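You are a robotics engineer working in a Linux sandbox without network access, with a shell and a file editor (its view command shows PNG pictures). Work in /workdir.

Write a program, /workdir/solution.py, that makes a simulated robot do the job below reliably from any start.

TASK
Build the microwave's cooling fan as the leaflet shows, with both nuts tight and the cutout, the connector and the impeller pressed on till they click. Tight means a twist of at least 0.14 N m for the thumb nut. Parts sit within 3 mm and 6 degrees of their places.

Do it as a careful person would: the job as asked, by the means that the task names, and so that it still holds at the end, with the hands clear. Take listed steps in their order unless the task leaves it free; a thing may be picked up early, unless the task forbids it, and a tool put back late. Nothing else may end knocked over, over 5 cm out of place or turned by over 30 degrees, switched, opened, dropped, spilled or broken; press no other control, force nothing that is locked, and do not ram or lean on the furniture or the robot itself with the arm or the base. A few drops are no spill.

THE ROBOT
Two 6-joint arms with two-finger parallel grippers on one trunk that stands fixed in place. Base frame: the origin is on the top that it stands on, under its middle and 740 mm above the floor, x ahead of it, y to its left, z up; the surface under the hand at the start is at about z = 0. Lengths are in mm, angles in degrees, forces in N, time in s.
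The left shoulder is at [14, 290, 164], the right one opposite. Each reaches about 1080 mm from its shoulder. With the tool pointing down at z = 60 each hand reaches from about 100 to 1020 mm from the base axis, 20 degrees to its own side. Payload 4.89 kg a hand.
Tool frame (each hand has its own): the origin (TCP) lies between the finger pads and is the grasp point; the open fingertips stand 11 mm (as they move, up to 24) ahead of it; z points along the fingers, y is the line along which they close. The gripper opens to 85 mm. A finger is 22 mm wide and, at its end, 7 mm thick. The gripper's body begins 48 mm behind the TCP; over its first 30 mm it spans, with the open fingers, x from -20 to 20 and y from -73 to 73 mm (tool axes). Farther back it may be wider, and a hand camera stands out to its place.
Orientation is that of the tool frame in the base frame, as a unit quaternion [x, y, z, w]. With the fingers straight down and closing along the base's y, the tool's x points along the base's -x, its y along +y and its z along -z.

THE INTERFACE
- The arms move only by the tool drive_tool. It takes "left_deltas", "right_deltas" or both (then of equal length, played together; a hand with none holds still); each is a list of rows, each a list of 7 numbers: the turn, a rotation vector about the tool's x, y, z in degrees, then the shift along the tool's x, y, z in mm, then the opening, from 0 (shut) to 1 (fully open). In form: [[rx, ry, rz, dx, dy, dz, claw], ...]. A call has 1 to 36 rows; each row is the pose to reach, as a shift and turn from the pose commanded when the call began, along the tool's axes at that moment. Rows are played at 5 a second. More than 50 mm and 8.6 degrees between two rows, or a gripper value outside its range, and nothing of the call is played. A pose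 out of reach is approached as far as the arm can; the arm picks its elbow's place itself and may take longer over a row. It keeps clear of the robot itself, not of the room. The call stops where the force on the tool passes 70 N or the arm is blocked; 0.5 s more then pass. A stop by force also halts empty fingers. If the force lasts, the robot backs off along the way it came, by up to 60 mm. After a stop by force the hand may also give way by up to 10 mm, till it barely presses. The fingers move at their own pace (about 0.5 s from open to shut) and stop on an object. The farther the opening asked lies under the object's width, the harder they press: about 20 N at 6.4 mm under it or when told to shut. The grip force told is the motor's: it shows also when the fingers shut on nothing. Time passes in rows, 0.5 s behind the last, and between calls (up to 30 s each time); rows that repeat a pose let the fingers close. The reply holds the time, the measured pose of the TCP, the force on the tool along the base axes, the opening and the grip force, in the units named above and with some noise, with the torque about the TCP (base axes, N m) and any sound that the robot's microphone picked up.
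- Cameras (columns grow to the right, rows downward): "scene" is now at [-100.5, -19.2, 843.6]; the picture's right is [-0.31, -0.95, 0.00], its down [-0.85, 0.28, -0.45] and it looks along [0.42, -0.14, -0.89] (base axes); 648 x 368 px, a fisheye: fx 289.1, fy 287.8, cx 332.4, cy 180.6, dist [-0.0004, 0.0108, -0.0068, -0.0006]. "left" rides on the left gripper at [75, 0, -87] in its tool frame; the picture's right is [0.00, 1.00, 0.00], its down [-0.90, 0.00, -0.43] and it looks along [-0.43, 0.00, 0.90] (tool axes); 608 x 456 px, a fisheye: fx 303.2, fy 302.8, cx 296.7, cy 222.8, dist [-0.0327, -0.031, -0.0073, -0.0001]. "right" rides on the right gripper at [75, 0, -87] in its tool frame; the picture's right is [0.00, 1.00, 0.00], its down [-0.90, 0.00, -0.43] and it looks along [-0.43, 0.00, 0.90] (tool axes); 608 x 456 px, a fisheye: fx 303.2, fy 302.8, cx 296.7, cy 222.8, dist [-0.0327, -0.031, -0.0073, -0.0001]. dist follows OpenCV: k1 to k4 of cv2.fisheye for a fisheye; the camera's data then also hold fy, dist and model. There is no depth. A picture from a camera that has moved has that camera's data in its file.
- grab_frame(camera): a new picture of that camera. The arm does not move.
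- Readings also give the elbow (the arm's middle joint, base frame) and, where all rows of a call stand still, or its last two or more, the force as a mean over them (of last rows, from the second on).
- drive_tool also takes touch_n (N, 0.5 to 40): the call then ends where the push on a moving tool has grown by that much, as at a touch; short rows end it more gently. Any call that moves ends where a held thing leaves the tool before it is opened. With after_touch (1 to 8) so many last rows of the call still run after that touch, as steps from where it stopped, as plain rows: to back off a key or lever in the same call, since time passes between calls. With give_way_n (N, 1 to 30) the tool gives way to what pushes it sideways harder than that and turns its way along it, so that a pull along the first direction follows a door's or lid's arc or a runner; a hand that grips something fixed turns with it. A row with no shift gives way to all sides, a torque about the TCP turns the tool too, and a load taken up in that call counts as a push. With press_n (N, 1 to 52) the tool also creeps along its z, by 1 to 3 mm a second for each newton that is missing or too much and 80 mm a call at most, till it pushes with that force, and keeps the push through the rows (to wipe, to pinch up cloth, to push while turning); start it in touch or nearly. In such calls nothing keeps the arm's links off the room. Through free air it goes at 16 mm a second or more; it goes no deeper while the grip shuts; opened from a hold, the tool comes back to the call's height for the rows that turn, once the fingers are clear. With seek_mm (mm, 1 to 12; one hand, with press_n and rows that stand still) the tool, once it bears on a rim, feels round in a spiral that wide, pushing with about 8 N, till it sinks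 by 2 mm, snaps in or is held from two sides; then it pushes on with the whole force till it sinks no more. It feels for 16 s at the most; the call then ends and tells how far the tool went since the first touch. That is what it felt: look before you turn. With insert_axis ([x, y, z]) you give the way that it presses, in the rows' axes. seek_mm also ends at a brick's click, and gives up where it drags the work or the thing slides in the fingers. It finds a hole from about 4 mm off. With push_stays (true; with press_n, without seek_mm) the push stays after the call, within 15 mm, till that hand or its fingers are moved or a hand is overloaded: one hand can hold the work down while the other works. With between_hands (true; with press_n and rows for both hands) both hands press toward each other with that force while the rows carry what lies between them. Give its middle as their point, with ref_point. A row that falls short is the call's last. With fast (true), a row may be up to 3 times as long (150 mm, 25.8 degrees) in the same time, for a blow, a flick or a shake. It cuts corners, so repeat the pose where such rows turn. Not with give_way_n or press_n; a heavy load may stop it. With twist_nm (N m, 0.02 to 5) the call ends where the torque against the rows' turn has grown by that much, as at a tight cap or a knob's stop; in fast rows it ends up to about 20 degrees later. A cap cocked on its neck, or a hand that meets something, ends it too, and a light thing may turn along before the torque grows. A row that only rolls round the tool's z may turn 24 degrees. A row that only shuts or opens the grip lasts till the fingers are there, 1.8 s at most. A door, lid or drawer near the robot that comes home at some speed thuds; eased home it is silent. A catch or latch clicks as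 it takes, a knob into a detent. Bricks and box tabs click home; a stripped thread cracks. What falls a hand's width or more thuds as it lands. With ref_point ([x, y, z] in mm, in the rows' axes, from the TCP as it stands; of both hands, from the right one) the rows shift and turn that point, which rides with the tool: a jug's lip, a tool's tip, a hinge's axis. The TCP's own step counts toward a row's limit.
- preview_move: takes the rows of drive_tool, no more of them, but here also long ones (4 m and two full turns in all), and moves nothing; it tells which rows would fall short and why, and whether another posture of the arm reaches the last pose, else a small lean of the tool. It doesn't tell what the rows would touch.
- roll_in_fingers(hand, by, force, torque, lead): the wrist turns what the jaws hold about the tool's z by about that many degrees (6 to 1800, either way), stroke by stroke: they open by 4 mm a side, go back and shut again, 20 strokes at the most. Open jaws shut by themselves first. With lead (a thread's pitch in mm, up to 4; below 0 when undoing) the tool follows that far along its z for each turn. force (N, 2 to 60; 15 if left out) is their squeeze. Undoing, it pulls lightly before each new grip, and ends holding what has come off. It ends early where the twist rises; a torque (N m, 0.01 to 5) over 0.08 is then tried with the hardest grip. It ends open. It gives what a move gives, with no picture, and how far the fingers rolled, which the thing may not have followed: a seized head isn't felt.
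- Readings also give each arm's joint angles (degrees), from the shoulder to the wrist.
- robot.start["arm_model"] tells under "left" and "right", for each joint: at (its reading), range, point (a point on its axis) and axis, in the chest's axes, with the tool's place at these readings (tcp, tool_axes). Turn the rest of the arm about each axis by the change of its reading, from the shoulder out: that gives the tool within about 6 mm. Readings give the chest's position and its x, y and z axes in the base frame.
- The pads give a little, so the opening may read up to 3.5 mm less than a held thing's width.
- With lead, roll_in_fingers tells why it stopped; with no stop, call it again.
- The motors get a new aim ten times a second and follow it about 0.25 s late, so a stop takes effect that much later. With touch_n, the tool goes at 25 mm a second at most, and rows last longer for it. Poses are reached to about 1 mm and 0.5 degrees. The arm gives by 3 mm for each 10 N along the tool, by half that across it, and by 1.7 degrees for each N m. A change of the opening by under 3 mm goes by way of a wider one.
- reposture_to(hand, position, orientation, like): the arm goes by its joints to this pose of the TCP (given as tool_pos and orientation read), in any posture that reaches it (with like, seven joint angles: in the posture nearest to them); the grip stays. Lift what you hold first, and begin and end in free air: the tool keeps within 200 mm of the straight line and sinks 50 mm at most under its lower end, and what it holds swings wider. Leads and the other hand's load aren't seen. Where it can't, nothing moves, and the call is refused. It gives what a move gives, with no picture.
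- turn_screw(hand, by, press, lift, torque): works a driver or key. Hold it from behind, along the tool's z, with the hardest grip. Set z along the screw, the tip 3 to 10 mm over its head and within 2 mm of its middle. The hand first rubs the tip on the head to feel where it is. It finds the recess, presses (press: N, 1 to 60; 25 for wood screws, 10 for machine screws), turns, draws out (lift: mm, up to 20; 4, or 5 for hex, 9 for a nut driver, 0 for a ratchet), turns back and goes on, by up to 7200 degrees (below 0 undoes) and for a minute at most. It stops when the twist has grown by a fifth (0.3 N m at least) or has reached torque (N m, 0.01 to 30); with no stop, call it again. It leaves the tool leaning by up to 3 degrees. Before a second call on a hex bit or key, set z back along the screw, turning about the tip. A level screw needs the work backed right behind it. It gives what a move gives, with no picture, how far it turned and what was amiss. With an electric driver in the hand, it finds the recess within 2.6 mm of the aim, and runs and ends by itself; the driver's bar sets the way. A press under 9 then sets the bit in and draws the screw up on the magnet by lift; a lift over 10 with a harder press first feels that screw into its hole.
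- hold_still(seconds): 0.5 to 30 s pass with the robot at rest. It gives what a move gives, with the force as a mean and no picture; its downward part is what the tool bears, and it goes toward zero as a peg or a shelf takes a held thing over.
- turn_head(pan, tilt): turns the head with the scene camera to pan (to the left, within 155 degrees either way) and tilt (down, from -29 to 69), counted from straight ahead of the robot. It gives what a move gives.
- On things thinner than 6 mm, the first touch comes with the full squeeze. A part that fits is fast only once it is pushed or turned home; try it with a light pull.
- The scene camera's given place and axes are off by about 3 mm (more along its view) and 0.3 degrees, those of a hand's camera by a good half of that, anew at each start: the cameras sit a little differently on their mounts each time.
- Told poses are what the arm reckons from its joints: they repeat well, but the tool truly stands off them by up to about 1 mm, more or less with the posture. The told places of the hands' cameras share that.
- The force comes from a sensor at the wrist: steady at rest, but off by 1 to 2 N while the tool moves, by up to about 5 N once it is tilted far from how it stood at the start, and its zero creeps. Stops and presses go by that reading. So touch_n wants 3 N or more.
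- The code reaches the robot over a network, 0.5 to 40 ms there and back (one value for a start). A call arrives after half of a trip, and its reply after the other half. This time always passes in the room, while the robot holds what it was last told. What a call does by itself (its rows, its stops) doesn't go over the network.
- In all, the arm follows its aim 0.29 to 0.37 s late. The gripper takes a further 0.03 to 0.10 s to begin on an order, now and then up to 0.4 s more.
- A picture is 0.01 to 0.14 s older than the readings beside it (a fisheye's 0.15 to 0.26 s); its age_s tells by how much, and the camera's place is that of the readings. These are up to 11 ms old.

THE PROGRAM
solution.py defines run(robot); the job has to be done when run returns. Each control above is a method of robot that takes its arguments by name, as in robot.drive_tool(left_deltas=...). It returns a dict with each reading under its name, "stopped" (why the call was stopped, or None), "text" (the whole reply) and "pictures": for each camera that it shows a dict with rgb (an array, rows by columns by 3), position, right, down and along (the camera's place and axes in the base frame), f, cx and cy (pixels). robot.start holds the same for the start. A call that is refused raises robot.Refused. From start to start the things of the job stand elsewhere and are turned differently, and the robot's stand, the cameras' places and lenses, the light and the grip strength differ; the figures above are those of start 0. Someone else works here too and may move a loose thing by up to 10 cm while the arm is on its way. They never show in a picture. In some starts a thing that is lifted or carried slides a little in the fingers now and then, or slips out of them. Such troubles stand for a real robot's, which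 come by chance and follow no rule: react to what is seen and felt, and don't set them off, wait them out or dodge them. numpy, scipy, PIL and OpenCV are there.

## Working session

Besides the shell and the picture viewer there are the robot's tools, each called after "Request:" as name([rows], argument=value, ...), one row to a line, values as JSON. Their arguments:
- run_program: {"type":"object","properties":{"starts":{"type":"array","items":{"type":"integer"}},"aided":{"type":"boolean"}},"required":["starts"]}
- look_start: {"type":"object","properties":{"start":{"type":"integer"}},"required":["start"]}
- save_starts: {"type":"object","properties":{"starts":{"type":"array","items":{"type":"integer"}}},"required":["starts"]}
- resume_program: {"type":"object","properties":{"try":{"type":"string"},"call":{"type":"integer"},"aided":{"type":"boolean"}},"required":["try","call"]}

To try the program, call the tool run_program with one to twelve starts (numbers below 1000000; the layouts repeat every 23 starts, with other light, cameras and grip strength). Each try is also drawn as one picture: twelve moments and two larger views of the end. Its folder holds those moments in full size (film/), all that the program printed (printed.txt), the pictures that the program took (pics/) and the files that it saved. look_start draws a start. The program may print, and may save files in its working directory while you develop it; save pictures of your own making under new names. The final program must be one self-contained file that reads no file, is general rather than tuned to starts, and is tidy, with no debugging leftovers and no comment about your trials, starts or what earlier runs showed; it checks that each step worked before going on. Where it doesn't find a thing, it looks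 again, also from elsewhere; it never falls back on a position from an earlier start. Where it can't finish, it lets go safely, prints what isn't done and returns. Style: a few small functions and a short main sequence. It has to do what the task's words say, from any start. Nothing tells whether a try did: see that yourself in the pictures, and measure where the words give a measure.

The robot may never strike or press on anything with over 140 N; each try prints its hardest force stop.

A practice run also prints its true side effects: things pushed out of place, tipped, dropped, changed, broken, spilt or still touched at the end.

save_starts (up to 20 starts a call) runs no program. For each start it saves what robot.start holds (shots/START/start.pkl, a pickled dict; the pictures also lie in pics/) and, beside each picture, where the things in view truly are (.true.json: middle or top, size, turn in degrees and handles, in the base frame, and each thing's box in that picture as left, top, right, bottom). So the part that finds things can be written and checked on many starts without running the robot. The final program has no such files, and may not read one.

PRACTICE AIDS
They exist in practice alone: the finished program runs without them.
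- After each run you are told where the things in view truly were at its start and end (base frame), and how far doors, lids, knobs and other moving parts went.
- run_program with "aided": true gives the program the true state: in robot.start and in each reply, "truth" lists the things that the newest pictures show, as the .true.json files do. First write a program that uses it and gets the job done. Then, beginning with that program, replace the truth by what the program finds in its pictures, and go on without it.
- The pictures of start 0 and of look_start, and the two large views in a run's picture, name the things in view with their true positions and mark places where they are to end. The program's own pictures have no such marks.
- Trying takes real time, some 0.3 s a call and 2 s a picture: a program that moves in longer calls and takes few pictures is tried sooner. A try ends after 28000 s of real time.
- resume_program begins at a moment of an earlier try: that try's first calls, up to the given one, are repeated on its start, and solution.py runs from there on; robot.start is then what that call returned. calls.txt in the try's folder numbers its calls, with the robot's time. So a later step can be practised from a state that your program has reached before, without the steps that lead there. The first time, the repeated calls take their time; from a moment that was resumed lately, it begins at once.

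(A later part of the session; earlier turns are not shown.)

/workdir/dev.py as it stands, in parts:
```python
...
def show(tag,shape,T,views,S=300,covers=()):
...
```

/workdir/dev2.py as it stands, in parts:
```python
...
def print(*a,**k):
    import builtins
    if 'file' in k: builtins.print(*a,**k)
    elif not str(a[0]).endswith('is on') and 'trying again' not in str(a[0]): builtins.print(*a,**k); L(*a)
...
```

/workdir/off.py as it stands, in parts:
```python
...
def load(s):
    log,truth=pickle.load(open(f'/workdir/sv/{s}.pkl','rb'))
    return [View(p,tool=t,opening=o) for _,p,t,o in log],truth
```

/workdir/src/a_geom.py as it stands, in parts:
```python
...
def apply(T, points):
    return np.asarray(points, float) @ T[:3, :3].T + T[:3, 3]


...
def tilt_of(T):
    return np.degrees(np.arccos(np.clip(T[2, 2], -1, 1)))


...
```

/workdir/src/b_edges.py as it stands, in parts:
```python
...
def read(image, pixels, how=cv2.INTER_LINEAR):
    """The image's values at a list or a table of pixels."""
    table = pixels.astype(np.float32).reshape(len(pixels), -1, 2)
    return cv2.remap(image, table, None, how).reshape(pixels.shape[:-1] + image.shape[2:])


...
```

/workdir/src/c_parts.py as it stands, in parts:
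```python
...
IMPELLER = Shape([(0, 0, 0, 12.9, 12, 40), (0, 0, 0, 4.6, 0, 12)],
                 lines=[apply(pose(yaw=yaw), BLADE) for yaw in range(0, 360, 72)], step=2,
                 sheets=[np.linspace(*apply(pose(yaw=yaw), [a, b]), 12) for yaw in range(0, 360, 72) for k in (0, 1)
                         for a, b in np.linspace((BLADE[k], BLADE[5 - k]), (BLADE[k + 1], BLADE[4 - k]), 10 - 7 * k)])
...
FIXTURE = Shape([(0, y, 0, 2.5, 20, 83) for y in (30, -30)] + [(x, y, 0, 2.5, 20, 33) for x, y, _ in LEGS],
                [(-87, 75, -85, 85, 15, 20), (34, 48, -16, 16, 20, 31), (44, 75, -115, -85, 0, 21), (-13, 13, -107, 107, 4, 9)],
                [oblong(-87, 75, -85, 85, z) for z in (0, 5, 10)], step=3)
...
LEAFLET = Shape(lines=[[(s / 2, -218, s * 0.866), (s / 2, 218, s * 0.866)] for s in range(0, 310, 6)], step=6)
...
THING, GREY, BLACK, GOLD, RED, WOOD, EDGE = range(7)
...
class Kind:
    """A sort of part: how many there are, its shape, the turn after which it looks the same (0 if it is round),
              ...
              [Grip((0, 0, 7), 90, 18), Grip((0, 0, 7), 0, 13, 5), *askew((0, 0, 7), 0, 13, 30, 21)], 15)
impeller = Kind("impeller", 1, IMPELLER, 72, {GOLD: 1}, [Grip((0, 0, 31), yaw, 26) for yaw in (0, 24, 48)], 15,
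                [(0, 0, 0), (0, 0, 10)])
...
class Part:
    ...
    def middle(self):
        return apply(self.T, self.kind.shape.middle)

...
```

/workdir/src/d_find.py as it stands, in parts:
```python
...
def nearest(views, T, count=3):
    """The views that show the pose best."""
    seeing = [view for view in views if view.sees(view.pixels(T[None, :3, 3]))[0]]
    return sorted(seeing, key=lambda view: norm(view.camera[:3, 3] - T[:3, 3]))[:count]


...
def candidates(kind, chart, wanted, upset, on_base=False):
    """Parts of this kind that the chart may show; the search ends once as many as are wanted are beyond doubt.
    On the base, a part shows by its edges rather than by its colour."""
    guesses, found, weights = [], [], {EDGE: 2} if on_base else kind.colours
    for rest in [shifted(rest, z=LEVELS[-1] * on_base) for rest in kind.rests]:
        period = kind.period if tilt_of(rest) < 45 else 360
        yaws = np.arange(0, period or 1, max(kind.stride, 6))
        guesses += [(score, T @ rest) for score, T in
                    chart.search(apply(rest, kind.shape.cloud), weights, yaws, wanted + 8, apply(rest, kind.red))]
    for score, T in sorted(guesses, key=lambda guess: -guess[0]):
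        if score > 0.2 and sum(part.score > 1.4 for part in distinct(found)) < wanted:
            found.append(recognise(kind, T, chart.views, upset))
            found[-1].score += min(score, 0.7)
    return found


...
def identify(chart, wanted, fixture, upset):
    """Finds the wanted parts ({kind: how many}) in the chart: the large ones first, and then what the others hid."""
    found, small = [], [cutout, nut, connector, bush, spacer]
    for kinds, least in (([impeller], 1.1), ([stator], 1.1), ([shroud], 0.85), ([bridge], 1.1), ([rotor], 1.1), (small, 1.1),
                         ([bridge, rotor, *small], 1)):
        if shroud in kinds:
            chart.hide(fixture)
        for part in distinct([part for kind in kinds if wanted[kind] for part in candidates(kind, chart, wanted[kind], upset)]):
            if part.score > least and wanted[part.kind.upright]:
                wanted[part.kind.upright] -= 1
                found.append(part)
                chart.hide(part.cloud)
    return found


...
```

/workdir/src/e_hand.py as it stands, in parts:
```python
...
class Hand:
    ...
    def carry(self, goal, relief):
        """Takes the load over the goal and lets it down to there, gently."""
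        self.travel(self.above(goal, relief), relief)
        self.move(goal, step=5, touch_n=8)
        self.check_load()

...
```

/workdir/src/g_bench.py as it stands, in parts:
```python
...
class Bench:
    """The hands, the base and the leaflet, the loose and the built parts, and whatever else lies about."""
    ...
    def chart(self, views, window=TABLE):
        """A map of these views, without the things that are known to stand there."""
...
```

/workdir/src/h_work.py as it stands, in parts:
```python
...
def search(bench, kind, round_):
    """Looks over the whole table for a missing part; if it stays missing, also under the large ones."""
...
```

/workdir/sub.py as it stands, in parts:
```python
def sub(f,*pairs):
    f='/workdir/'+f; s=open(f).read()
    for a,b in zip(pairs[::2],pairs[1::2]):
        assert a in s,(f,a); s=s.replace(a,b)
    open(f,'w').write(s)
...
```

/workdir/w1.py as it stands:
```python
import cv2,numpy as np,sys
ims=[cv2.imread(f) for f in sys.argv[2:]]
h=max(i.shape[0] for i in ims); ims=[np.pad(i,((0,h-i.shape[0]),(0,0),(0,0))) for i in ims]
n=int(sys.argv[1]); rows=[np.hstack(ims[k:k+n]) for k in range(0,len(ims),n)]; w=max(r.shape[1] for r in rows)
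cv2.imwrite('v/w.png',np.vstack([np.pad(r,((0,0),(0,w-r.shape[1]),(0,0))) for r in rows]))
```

```bash
cd /workdir; cat > t.py <<'E'
exec(open('e9.py').read().split("if __name__")[0])
def chart_of(s):
    srcs,ms,B,Lf,tr=pickle.load(open(f'ds/{s}.pkl','rb'))
    vs=[V((x[0],m,x[2],x[3])) for l,m in zip(srcs,ms) for x in l]
    b=Bench.__new__(Bench); b.base,b.leaflet,b.loose,b.built,b.upset=B,Lf,[],[],set(); b.fixed=[apply(B,FIXTURE.cloud),apply(Lf,LEAFLET.cloud)]
    return b.chart(vs),tr
for s in ('48','2','4','9','20','21','11'):
    ch,tr=chart_of(s); t=[t for t in tr if t['name']=='impeller'][0]
    g=ch.search(IMPELLER.cloud,impeller.colours,np.arange(0,72,6),3)
    print(s,t['centre'],t['tilt'],[(round(float(q),2),T[:2,3].round().tolist()) for q,T in g],[(p.middle.round().tolist(),round(tilt_of(p.T)),round(float(p.score),2)) for p in _c(impeller,ch,1,set())][:4])
    if s=='48':
        os.chdir('/tmp'); os.system('rm -rf fits'); p=max(_c(impeller,ch,1,set()),key=lambda p:p.score); show('i',IMPELLER,p.T,nearest(ch.views,p.T),300); os.chdir('/workdir')
E
OMP_NUM_THREADS=1 python3 t.py; python3 w1.py 1 /tmp/fits/*.png
```

```text
48 [423.0, 70.0, 20.0] 19 [(0.19, [438.0, 252.0]), (0.18, [425.0, 75.0]), (0.18, [435.0, 92.0])] [([422.0, 69.0, 20.0], 18, 1.05)]
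2 [423.0, 70.0, 20.0] 19 [(0.55, [425.0, 70.0]), (0.46, [440.0, 55.0]), (0.44, [425.0, 55.0])] [([422.0, 69.0, 20.0], 18, 1.39), ([422.0, 69.0, 20.0], 18, 1.39), ([422.0, 69.0, 20.0], 18, 1.24), ([422.0, 69.0, 20.0], 18, 1.22)]
4 [409.0, -72.0, 21.0] 8 [(0.67, [410.0, -72.0]), (0.5, [425.0, -75.0]), (0.41, [415.0, -88.0])] [([410.0, -74.0, 20.0], 8, 1.53)]
9 [241.0, -310.0, 20.0] 19 [(0.69, [240.0, -312.0]), (0.56, [240.0, -298.0]), (0.53, [255.0, -308.0])] [([241.0, -311.0, 21.0], 19, 1.58)]
20 [190.0, -130.0, 21.0] 17 [(0.36, [170.0, -132.0]), (0.32, [188.0, -130.0]), (0.28, [172.0, -115.0])] [([189.0, -129.0, 20.0], 16, 1.24), ([189.0, -128.0, 20.0], 16, 1.2), ([189.0, -129.0, 20.0], 16, 1.2), ([189.0, -128.0, 20.0], 16, 1.19)]
21 [396.0, -268.0, 20.0] 11 [(0.76, [390.0, -265.0]), (0.62, [405.0, -265.0]), (0.57, [388.0, -280.0])] [([395.0, -267.0, 20.0], 11, 1.52)]
11 [391.0, -99.0, 21.0] 17 [(0.45, [398.0, -100.0]), (0.4, [412.0, -95.0]), (0.38, [382.0, -98.0])] [([392.0, -101.0, 21.0], 16, 1.3), ([392.0, -101.0, 21.0], 16, 1.29), ([392.0, -101.0, 21.0], 16, 1.25), ([392.0, -101.0, 21.0], 16, 1.23)]
```

View /workdir/v/w.png

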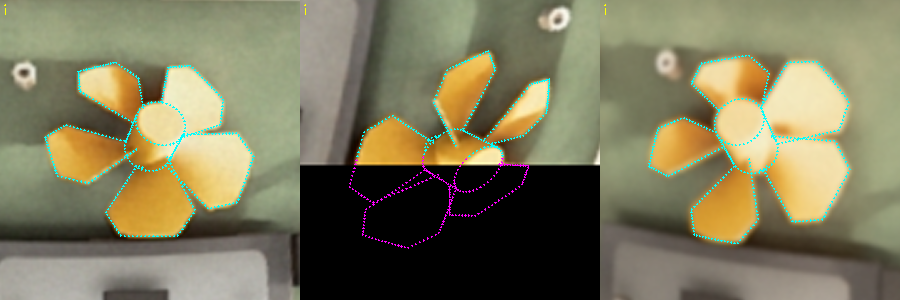

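```bash
cd /workdir; cat > t2.py <<'E'
from sub import *
sub('src/c_parts.py','IMPELLER, 72, {GOLD: 1}','IMPELLER, 72, {GOLD: 0.6, THING: 0.5, WOOD: -0.3}')
sub('src/d_find.py','([impeller], 1.1)','([impeller], 1)','if score > 0.2 and sum(','if score > 0.12 and sum(')
E
python3 t2.py; OMP_NUM_THREADS=1 python3 t.py | cut -c1-260; ./mk.sh dev.py dev2.py dev3.py
```

```text
48 [423.0, 70.0, 20.0] 19 [(0.37, [425.0, 70.0]), (0.33, [410.0, 78.0]), (0.32, [435.0, 92.0])] [([422.0, 69.0, 20.0], 18, 1.21), ([422.0, 69.0, 20.0], 18, 1.21), ([422.0, 69.0, 20.0], 18, 1.17), ([422.0, 69.0, 20.0], 18, 1.17)]
2 [423.0, 70.0, 20.0] 19 [(0.64, [425.0, 70.0]), (0.53, [435.0, 55.0]), (0.52, [420.0, 55.0])] [([422.0, 69.0, 20.0], 18, 1.49)]
4 [409.0, -72.0, 21.0] 8 [(0.77, [410.0, -72.0]), (0.58, [425.0, -75.0]), (0.49, [410.0, -58.0])] [([410.0, -74.0, 20.0], 8, 1.55)]
9 [241.0, -310.0, 20.0] 19 [(0.79, [240.0, -310.0]), (0.63, [238.0, -295.0]), (0.61, [255.0, -308.0])] [([241.0, -311.0, 21.0], 19, 1.59)]
20 [190.0, -130.0, 21.0] 17 [(0.46, [188.0, -128.0]), (0.45, [172.0, -132.0]), (0.38, [172.0, -118.0])] [([189.0, -129.0, 20.0], 16, 1.34), ([189.0, -128.0, 20.0], 16, 1.33), ([189.0, -129.0, 20.0], 16, 1.33), ([189.0, -128.0, 20.0], 16, 1.3)]
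21 [396.0, -268.0, 20.0] 11 [(0.86, [392.0, -265.0]), (0.65, [408.0, -268.0]), (0.65, [388.0, -280.0])] [([395.0, -267.0, 20.0], 10, 1.52)]
11 [391.0, -99.0, 21.0] 17 [(0.57, [385.0, -100.0]), (0.55, [400.0, -100.0]), (0.46, [392.0, -115.0])] [([392.0, -101.0, 21.0], 16, 1.42)]
```

Request:
run_program(starts=[29,33,39,45,41], aided=true)

```text
start 29: the program ran to its end; ended at 597 s after 350 calls; force stops 0; side effects: none; picture: runs/029_start29/film.png
truly, at the start (base frame, mm): stator middle [466.0, 298.0, 24.0], turned -174.0 degrees; rotor middle [166.0, 269.0, 38.0], turned 163.0 degrees; bearing bridge middle [467.0, 154.0, 4.0], turned -139.0 degrees; bronze bush middle [269.0, 410.0, 6.0], turned -134.0 degrees; bearing bridge middle [190.0, 195.0, 4.0], turned 45.0 degrees; bronze bush middle [401.0, 155.0, 6.0], turned 128.0 degrees; nylon spacer middle [238.0, 267.0, 6.0], turned 27.0 degrees; nylon spacer middle [356.0, 454.0, 6.0], turned 91.0 degrees; nylon spacer middle [307.0, 424.0, 6.0], turned 108.0 degrees; nylon spacer middle [324.0, 522.0, 6.0], turned 17.0 degrees; fan shroud middle [421.0, -326.0, 52.0], turned 169.0 degrees; thumb nut middle [130.0, 93.0, 8.0], turned 52.0 degrees; thumb nut middle [217.0, -69.0, 8.0], turned -131.0 degrees; thermal cutout middle [322.0, -68.0, 9.0], turned 95.0 degrees; motor connector middle [373.0, -123.0, 9.0], turned 27.0 degrees; impeller middle [96.0, -215.0, 20.0], turned -53.0 degrees
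truly, at the end (base frame, mm):

start 33: the program ran to its end; ended at 518 s after 305 calls; force stops 0; side effects: none; picture: runs/029_start33/film.png
truly, at the start (base frame, mm): stator middle [347.0, 118.0, 28.0], turned 136.0 degrees; rotor middle [233.0, 354.0, 15.0], turned 58.0 degrees; bearing bridge middle [146.0, 15.0, 4.0], turned -69.0 degrees; bronze bush middle [244.0, 100.0, 6.0], turned -71.0 degrees; bearing bridge middle [476.0, 81.0, 4.0], turned -169.0 degrees; bronze bush middle [212.0, 147.0, 6.0], turned 137.0 degrees; nylon spacer middle [402.0, 13.0, 6.0], turned -61.0 degrees; nylon spacer middle [148.0, 87.0, 6.0], turned 130.0 degrees; nylon spacer middle [499.0, 169.0, 6.0], turned 148.0 degrees; nylon spacer middle [440.0, 379.0, 6.0], turned 79.0 degrees; fan shroud middle [280.0, -482.0, 52.0], turned 54.0 degrees; thumb nut middle [250.0, -186.0, 8.0], turned 72.0 degrees; thermal cutout middle [437.0, -63.0, 9.0], turned -18.0 degrees; motor connector middle [446.0, -11.0, 9.0], turned -78.0 degrees; impeller middle [441.0, -260.0, 20.0], turned -110.0 degrees; leaflet middle [639.0, 26.0, 133.0], turned -90.0 degrees
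truly, at the end (base frame, mm): stator middle [347.0, 118.0, 28.0], turned 136.0 degrees; rotor middle [233.0, 354.0, 15.0], turned 58.0 degrees; bearing bridge middle [146.0, 15.0, 4.0], turned -69.0 degrees; bronze bush middle [244.0, 100.0, 6.0], turned -71.0 degrees; bearing bridge middle [476.0, 81.0, 4.0], turned -169.0 degrees; bronze bush middle [339.0, -199.0, 6.0], turned 157.0 degrees; nylon spacer middle [402.0, 13.0, 6.0], turned -61.0 degrees; nylon spacer middle [148.0, 87.0, 6.0], turned 130.0 degrees; nylon spacer middle [499.0, 169.0, 6.0], turned 148.0 degrees; nylon spacer middle [258.0, 198.0, 6.0], turned -128.0 degrees; fan shroud middle [280.0, -482.0, 52.0], turned 54.0 degrees; thumb nut middle [400.0, -160.0, 8.0], turned -63.0 degrees; thumb nut middle [250.0, -186.0, 8.0], turned 72.0 degrees; thermal cutout middle [437.0, -63.0, 9.0], turned -18.0 degrees; motor connector middle [446.0, -11.0, 9.0], turned -78.0 degrees; impeller middle [441.0, -260.0, 20.0], turned -110.0 degrees

start 39: the program ran to its end; ended at 568 s after 301 calls; force stops 0; side effects: none; picture: runs/029_start39/film.png
truly, at the start (base frame, mm): stator middle [325.0, 1.0, 29.0], turned 2.0 degrees; rotor middle [153.0, 247.0, 38.0], turned 29.0 degrees; bearing bridge middle [228.0, 46.0, 4.0], turned 72.0 degrees; bronze bush middle [415.0, -13.0, 6.0], turned 81.0 degrees; bearing bridge middle [89.0, 43.0, 4.0], turned 94.0 degrees; bronze bush middle [165.0, 215.0, 6.0], turned -46.0 degrees; nylon spacer middle [178.0, -70.0, 6.0], turned 176.0 degrees; nylon spacer middle [432.0, -174.0, 6.0], turned -133.0 degrees; nylon spacer middle [151.0, -140.0, 6.0], turned 32.0 degrees; nylon spacer middle [244.0, 258.0, 6.0], turned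 33.0 degrees; fan shroud middle [204.0, -591.0, 52.0], turned 70.0 degrees; thumb nut middle [119.0, -87.0, 8.0], turned 130.0 degrees; thumb nut middle [133.0, -295.0, 8.0], turned 160.0 degrees; thermal cutout middle [172.0, -397.0, 9.0], turned 5.0 degrees; motor connector middle [178.0, -267.0, 9.0], turned -29.0 degrees; impeller middle [404.0, -389.0, 20.0], turned -19.0 degrees
truly, at the end (base frame, mm):

start 45: the program ran to its end; ended at 525 s after 302 calls; force stops 0; side effects: none; picture: runs/029_start45/film.png
truly, at the start (base frame, mm): stator middle [220.0, 60.0, 17.0], turned -166.0 degrees; rotor middle [235.0, 375.0, 38.0], turned -115.0 degrees; bearing bridge middle [507.0, 130.0, 4.0], turned -93.0 degrees; bronze bush middle [238.0, 200.0, 6.0], turned -92.0 degrees; bearing bridge middle [429.0, -116.0, 4.0], turned -55.0 degrees; bronze bush middle [164.0, 237.0, 6.0], turned 150.0 degrees; nylon spacer middle [170.0, 335.0, 6.0], turned 73.0 degrees; nylon spacer middle [330.0, 269.0, 6.0], turned 129.0 degrees; nylon spacer middle [295.0, 46.0, 6.0], turned -93.0 degrees; nylon spacer middle [446.0, -28.0, 6.0], turned 160.0 degrees; fan shroud middle [134.0, -595.0, 52.0], turned 84.0 degrees; thumb nut middle [398.0, -317.0, 8.0], turned -84.0 degrees; thumb nut middle [418.0, -201.0, 8.0], turned -142.0 degrees; thermal cutout middle [342.0, -267.0, 9.0], turned 66.0 degrees; motor connector middle [373.0, -323.0, 9.0], turned 30.0 degrees; impeller middle [382.0, -509.0, 20.0], turned 10.0 degrees
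truly, at the end (base frame, mm):

start 41: the program ran to its end; ended at 419 s after 233 calls; force stops 0; side effects: none; picture: runs/029_start41/film.png
truly, at the start (base frame, mm): stator middle [182.0, 78.0, 17.0], turned -147.0 degrees; rotor middle [335.0, 278.0, 38.0], turned -40.0 degrees; bearing bridge middle [147.0, 285.0, 4.0], turned -15.0 degrees; bronze bush middle [481.0, 181.0, 6.0], turned 136.0 degrees; bearing bridge middle [288.0, 284.0, 4.0], turned -42.0 degrees; bronze bush middle [146.0, 159.0, 6.0], turned -126.0 degrees; nylon spacer middle [517.0, 274.0, 6.0], turned -41.0 degrees; nylon spacer middle [120.0, -102.0, 6.0], turned -151.0 degrees; nylon spacer middle [480.0, 231.0, 6.0], turned 141.0 degrees; nylon spacer middle [302.0, 70.0, 6.0], turned 15.0 degrees; fan shroud middle [229.0, -642.0, 52.0], turned 11.0 degrees; thumb nut middle [427.0, -322.0, 8.0], turned 128.0 degrees; thumb nut middle [143.0, -276.0, 8.0], turned 134.0 degrees; thermal cutout middle [316.0, -264.0, 9.0], turned -54.0 degrees; motor connector middle [395.0, -35.0, 9.0], turned -143.0 degrees; impeller middle [322.0, -378.0, 30.0], turned -72.0 degrees
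truly, at the end (base frame, mm): stator middle [182.0, 78.0, 17.0], turned -147.0 degrees; rotor middle [335.0, 278.0, 38.0], turned -40.0 degrees; bearing bridge middle [147.0, 285.0, 4.0], turned -15.0 degrees; bronze bush middle [481.0, 181.0, 6.0], turned 136.0 degrees; bearing bridge middle [288.0, 284.0, 4.0], turned -42.0 degrees; bronze bush middle [146.0, 159.0, 6.0], turned -126.0 degrees; nylon spacer middle [517.0, 274.0, 6.0], turned -41.0 degrees; nylon spacer middle [103.0, -135.0, 6.0], turned 43.0 degrees; nylon spacer middle [480.0, 231.0, 6.0], turned 141.0 degrees; nylon spacer middle [302.0, 70.0, 6.0], turned 15.0 degrees; fan shroud middle [229.0, -642.0, 52.0], turned 11.0 degrees; thumb nut middle [427.0, -322.0, 8.0], turned 128.0 degrees; thumb nut middle [460.0, -159.0, 8.0], turned 39.0 degrees; thermal cutout middle [316.0, -264.0, 9.0], turned -54.0 degrees; motor connector middle [391.0, -86.0, 9.0], turned 47.0 degrees; impeller middle [322.0, -378.0, 30.0], turned -72.0 degrees
```

```bash
cd /workdir; ls runs | tail -20; wc -l src/*.py
```

```text
027_start23
027_start25
027_start26
027_start31
027_start33
028_start16
028_start17
028_start18
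028_start19
028_start20
028_start21
028_start35
028_start48
028_start54
028_start56
029_start29
029_start33
029_start39
029_start41
029_start45
   60 src/a_geom.py
  247 src/b_edges.py
  140 src/c_parts.py
  218 src/d_find.py
  236 src/e_hand.py
   70 src/f_plan.py
  137 src/g_bench.py
  332 src/h_work.py
 1440 total
```

```bash
cd /workdir; cat dev3.py; for s in 29 33 39 45 41; do echo "#### $s"; grep -E "=====|topple|set up|UPRIGHT|GONE|NO TOPPLE|TROUBLE" runs/029_start$s/log.txt | cut -c1-200; done
```

```text
# ---- topples parts on purpose and sets them up again
import copy
def topple(bench,part,flip,yaw=0):
    global recognise
    k=copy.copy(part.kind); w=part.kind.grips[0].width; base=part.kind.upright
    k.upright=base
    if part.kind is base:
        w={bridge:25,cutout:18 if yaw else 13,connector:13}.get(base,w); z=6 if base is nut else 2
        k.grips=[Grip((0,0,z),yaw+a,w,0,w,60) for a in (0,180)]
    else: k.grips=[Grip((0,0,2),a,w,0,w,60) for a in (0,180)]
    k.put=lying(k.shape,flip,-yaw,7); part.kind=k
    r=recognise; sn=Bench.search_near
    recognise=lambda kind,T,views,upset:Part(kind,*best_fit(kind,T,views)); spot=[]
    Bench.search_near=lambda s,p:spot.append(p)
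    try:
        plan=take(bench,[part],bench.free_seats(part),False)
        if plan: set_down(bench,plan.hand,[plan.seat])
    finally: recognise=r; Bench.search_near=sn
    if not plan: bench.loose.remove(part); spot=[part.middle]; L('NO TOPPLE')
    n=len(bench.loose); bench.find_again(Part(base,pose(spot[0])))
    return bench.loose[-1] if len(bench.loose)>n else None
def run(robot):
    _R[0]=Spy2(robot); bench=Bench(_R[0]); bench.get_ready(); v=int(abs(robot.start['left_tool_pos'][0])*10)%2
    todo=[(spacer,[(90,0)]),(bush,[(90,0)]),(bridge,[(112,90)]),(nut,[(90,0),(90,0)]),(cutout,[(90,0),(90,0)] if v else [(90,90)]),(connector,[(-90,0),(90,0)] if v else [(-90,0)])]
    try:
      for kind,flips in todo:
        L('=====',kind.name)
        part=min(bench.parts(kind),key=lambda p:-gap_between(p,np.vstack([bench.fixed[0],POSTS[0].cloud,POSTS[1].cloud]+[o.cloud for o in bench.loose if o is not p])))
        others=[p for p in bench.loose if p is not part]
        try:
            for flip,yaw in flips:
                if part: L('-- topple'); part=topple(bench,part,flip,yaw)
        except Trouble as t: recover(bench,t,False)
        for _ in range(6):
            new=[p for p in bench.parts(kind) if p not in others]
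            if not new: L('GONE'); break
            if new[0].kind is kind: L('UPRIGHT',tru(new[0])); break
            try: L('-- set up'); make_way(bench,new[0])
            except Trouble as t:
                try: recover(bench,t,False)
                except Trouble as t: L('TROUBLE2',t)
    except TooLong: print('too long')
    except Exception: L(traceback.format_exc()); raise
#### 29
  64   113 ===== nylon spacer
  64   113 -- topple
  92   185 -- set up
 120   235 UPRIGHT true-est [-0.6 -1.   0.2] tilt 0
 120   235 ===== bronze bush
 120   235 -- topple
 149   281 -- set up
 178   327 UPRIGHT 
 178   327 ===== bearing bridge
 178   327 -- topple
 178   327 NO TOPPLE
 188   345 UPRIGHT 
 188   345 ===== thumb nut
 188   345 -- topple
 220   393 -- topple
 233   420 TROUBLE the fingers did not get hold of a thumb nut
 233   420 -- set up
 240   429 TROUBLE a thumb nut lies otherwise than it seemed
 240   429 -- set up
 267   471 UPRIGHT 
 267   471 ===== thermal cutout
 267   471 -- topple
 295   512 -- topple
 323   554 UPRIGHT 
 323   554 ===== motor connector
 323   554 -- topple
 331   565 NO TOPPLE
 341   581 -- topple
 341   581 NO TOPPLE
 350   597 UPRIGHT 
#### 33
  64   111 ===== nylon spacer
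  64   111 -- topple
  92   181 -- set up
 120   218 UPRIGHT true-est [1.2 0.4 0.2] tilt 180
 120   218 ===== bronze bush
 120   218 -- topple
 148   256 -- set up
 181   301 -- set up
 210   354 UPRIGHT true-est [0.3 1.1 0.2] tilt 0
 210   354 ===== bearing bridge
 210   354 -- topple
 210   354 NO TOPPLE
 221   374 UPRIGHT true-est [0.5 1.  0. ] tilt 0 dyaw -0
 221   374 ===== thumb nut
 221   374 -- topple
 250   422 -- topple
 250   422 NO TOPPLE
 259   443 -- set up
 287   488 UPRIGHT true-est [0.8 1.4 0.5] tilt 0
 287   488 ===== thermal cutout
 287   488 -- topple
 287   488 NO TOPPLE
 296   503 UPRIGHT true-est [0.1 1.2 0.1] tilt 0 dyaw 0
 296   503 ===== motor connector
 296   503 -- topple
 296   503 NO TOPPLE
 305   518 UPRIGHT true-est [-0.1  1.1  0.4] tilt 0 dyaw 1
#### 39
  64   113 ===== nylon spacer
  64   113 -- topple
  92   184 -- set up
 120   223 UPRIGHT 
 120   223 ===== bronze bush
 120   223 -- topple
 148   272 -- set up
 186   337 UPRIGHT 
 186   337 ===== bearing bridge
 186   337 -- topple
 190   342 NO TOPPLE
 200   359 UPRIGHT 
 200   359 ===== thumb nut
 200   359 -- topple
 229   419 -- topple
 244   450 TROUBLE a thumb nut has slipped from the fingers
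 254   463 UPRIGHT 
 254   463 ===== thermal cutout
 254   463 -- topple
 254   463 NO TOPPLE
 265   488 -- topple
 265   488 NO TOPPLE
 274   503 UPRIGHT 
 274   503 ===== motor connector
 274   503 -- topple
 282   514 NO TOPPLE
 292   531 -- topple
 292   531 NO TOPPLE
 301   568 UPRIGHT 
#### 45
  64   109 ===== nylon spacer
  64   109 -- topple
  92   179 -- set up
 120   215 UPRIGHT true-est [-0.   1.2  0.2] tilt 180
 120   215 ===== bronze bush
 120   215 -- topple
 135   233 TROUBLE a bronze bush has slipped from the fingers
 145   246 -- set up
 173   285 UPRIGHT 
 173   285 ===== bearing bridge
 173   285 -- topple
 189   308 TROUBLE a bearing bridge has slipped from the fingers
 199   321 -- set up
 207   353 TROUBLE a bearing bridge lies otherwise than it seemed
 207   353 UPRIGHT 
 207   353 ===== thumb nut
 207   353 -- topple
 236   398 -- topple
 249   423 TROUBLE the fingers did not get hold of a thumb nut
 249   423 -- set up
 256   432 TROUBLE a thumb nut lies otherwise than it seemed
 256   432 -- set up
 263   440 TROUBLE a thumb nut lies otherwise than it seemed
 263   440 UPRIGHT 
 263   440 ===== thermal cutout
 263   440 -- topple
 264   440 NO TOPPLE
 274   454 -- topple
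 275   454 NO TOPPLE
 284   470 UPRIGHT 
 284   470 ===== motor connector
 284   470 -- topple
 284   470 NO TOPPLE
 293   485 -- topple
 293   485 NO TOPPLE
 302   525 UPRIGHT 
#### 41
  64   113 ===== nylon spacer
  64   113 -- topple
  80   171 TROUBLE the fingers did not get hold of a nylon spacer
  80   171 -- set up
  97   195 TROUBLE a nylon spacer is not where it was
 107   209 UPRIGHT true-est [-0.2  0.8  0.2] tilt 0
 107   209 ===== bronze bush
 107   209 -- topple
 111   216 NO TOPPLE
 121   233 UPRIGHT true-est [-0.7  0.2  0.2] tilt 0
 121   233 ===== bearing bridge
 121   233 -- topple
 121   233 NO TOPPLE
 130   248 UPRIGHT true-est [-0.8 -0.1  0. ] tilt 0 dyaw -0
 130   248 ===== thumb nut
 130   248 -- topple
 159   297 -- topple
 159   297 NO TOPPLE
 168   314 -- set up
 196   361 UPRIGHT true-est [0.5 1.7 0.5] tilt 0
 196   361 ===== thermal cutout
 196   361 -- topple
 196   361 NO TOPPLE
 205   376 UPRIGHT true-est [0.4 0.9 0.1] tilt 0 dyaw 2
 205   376 ===== motor connector
 205   376 -- topple
 233   419 UPRIGHT true-est [-0.3  1.4  0.4] tilt 0 dyaw -1
```

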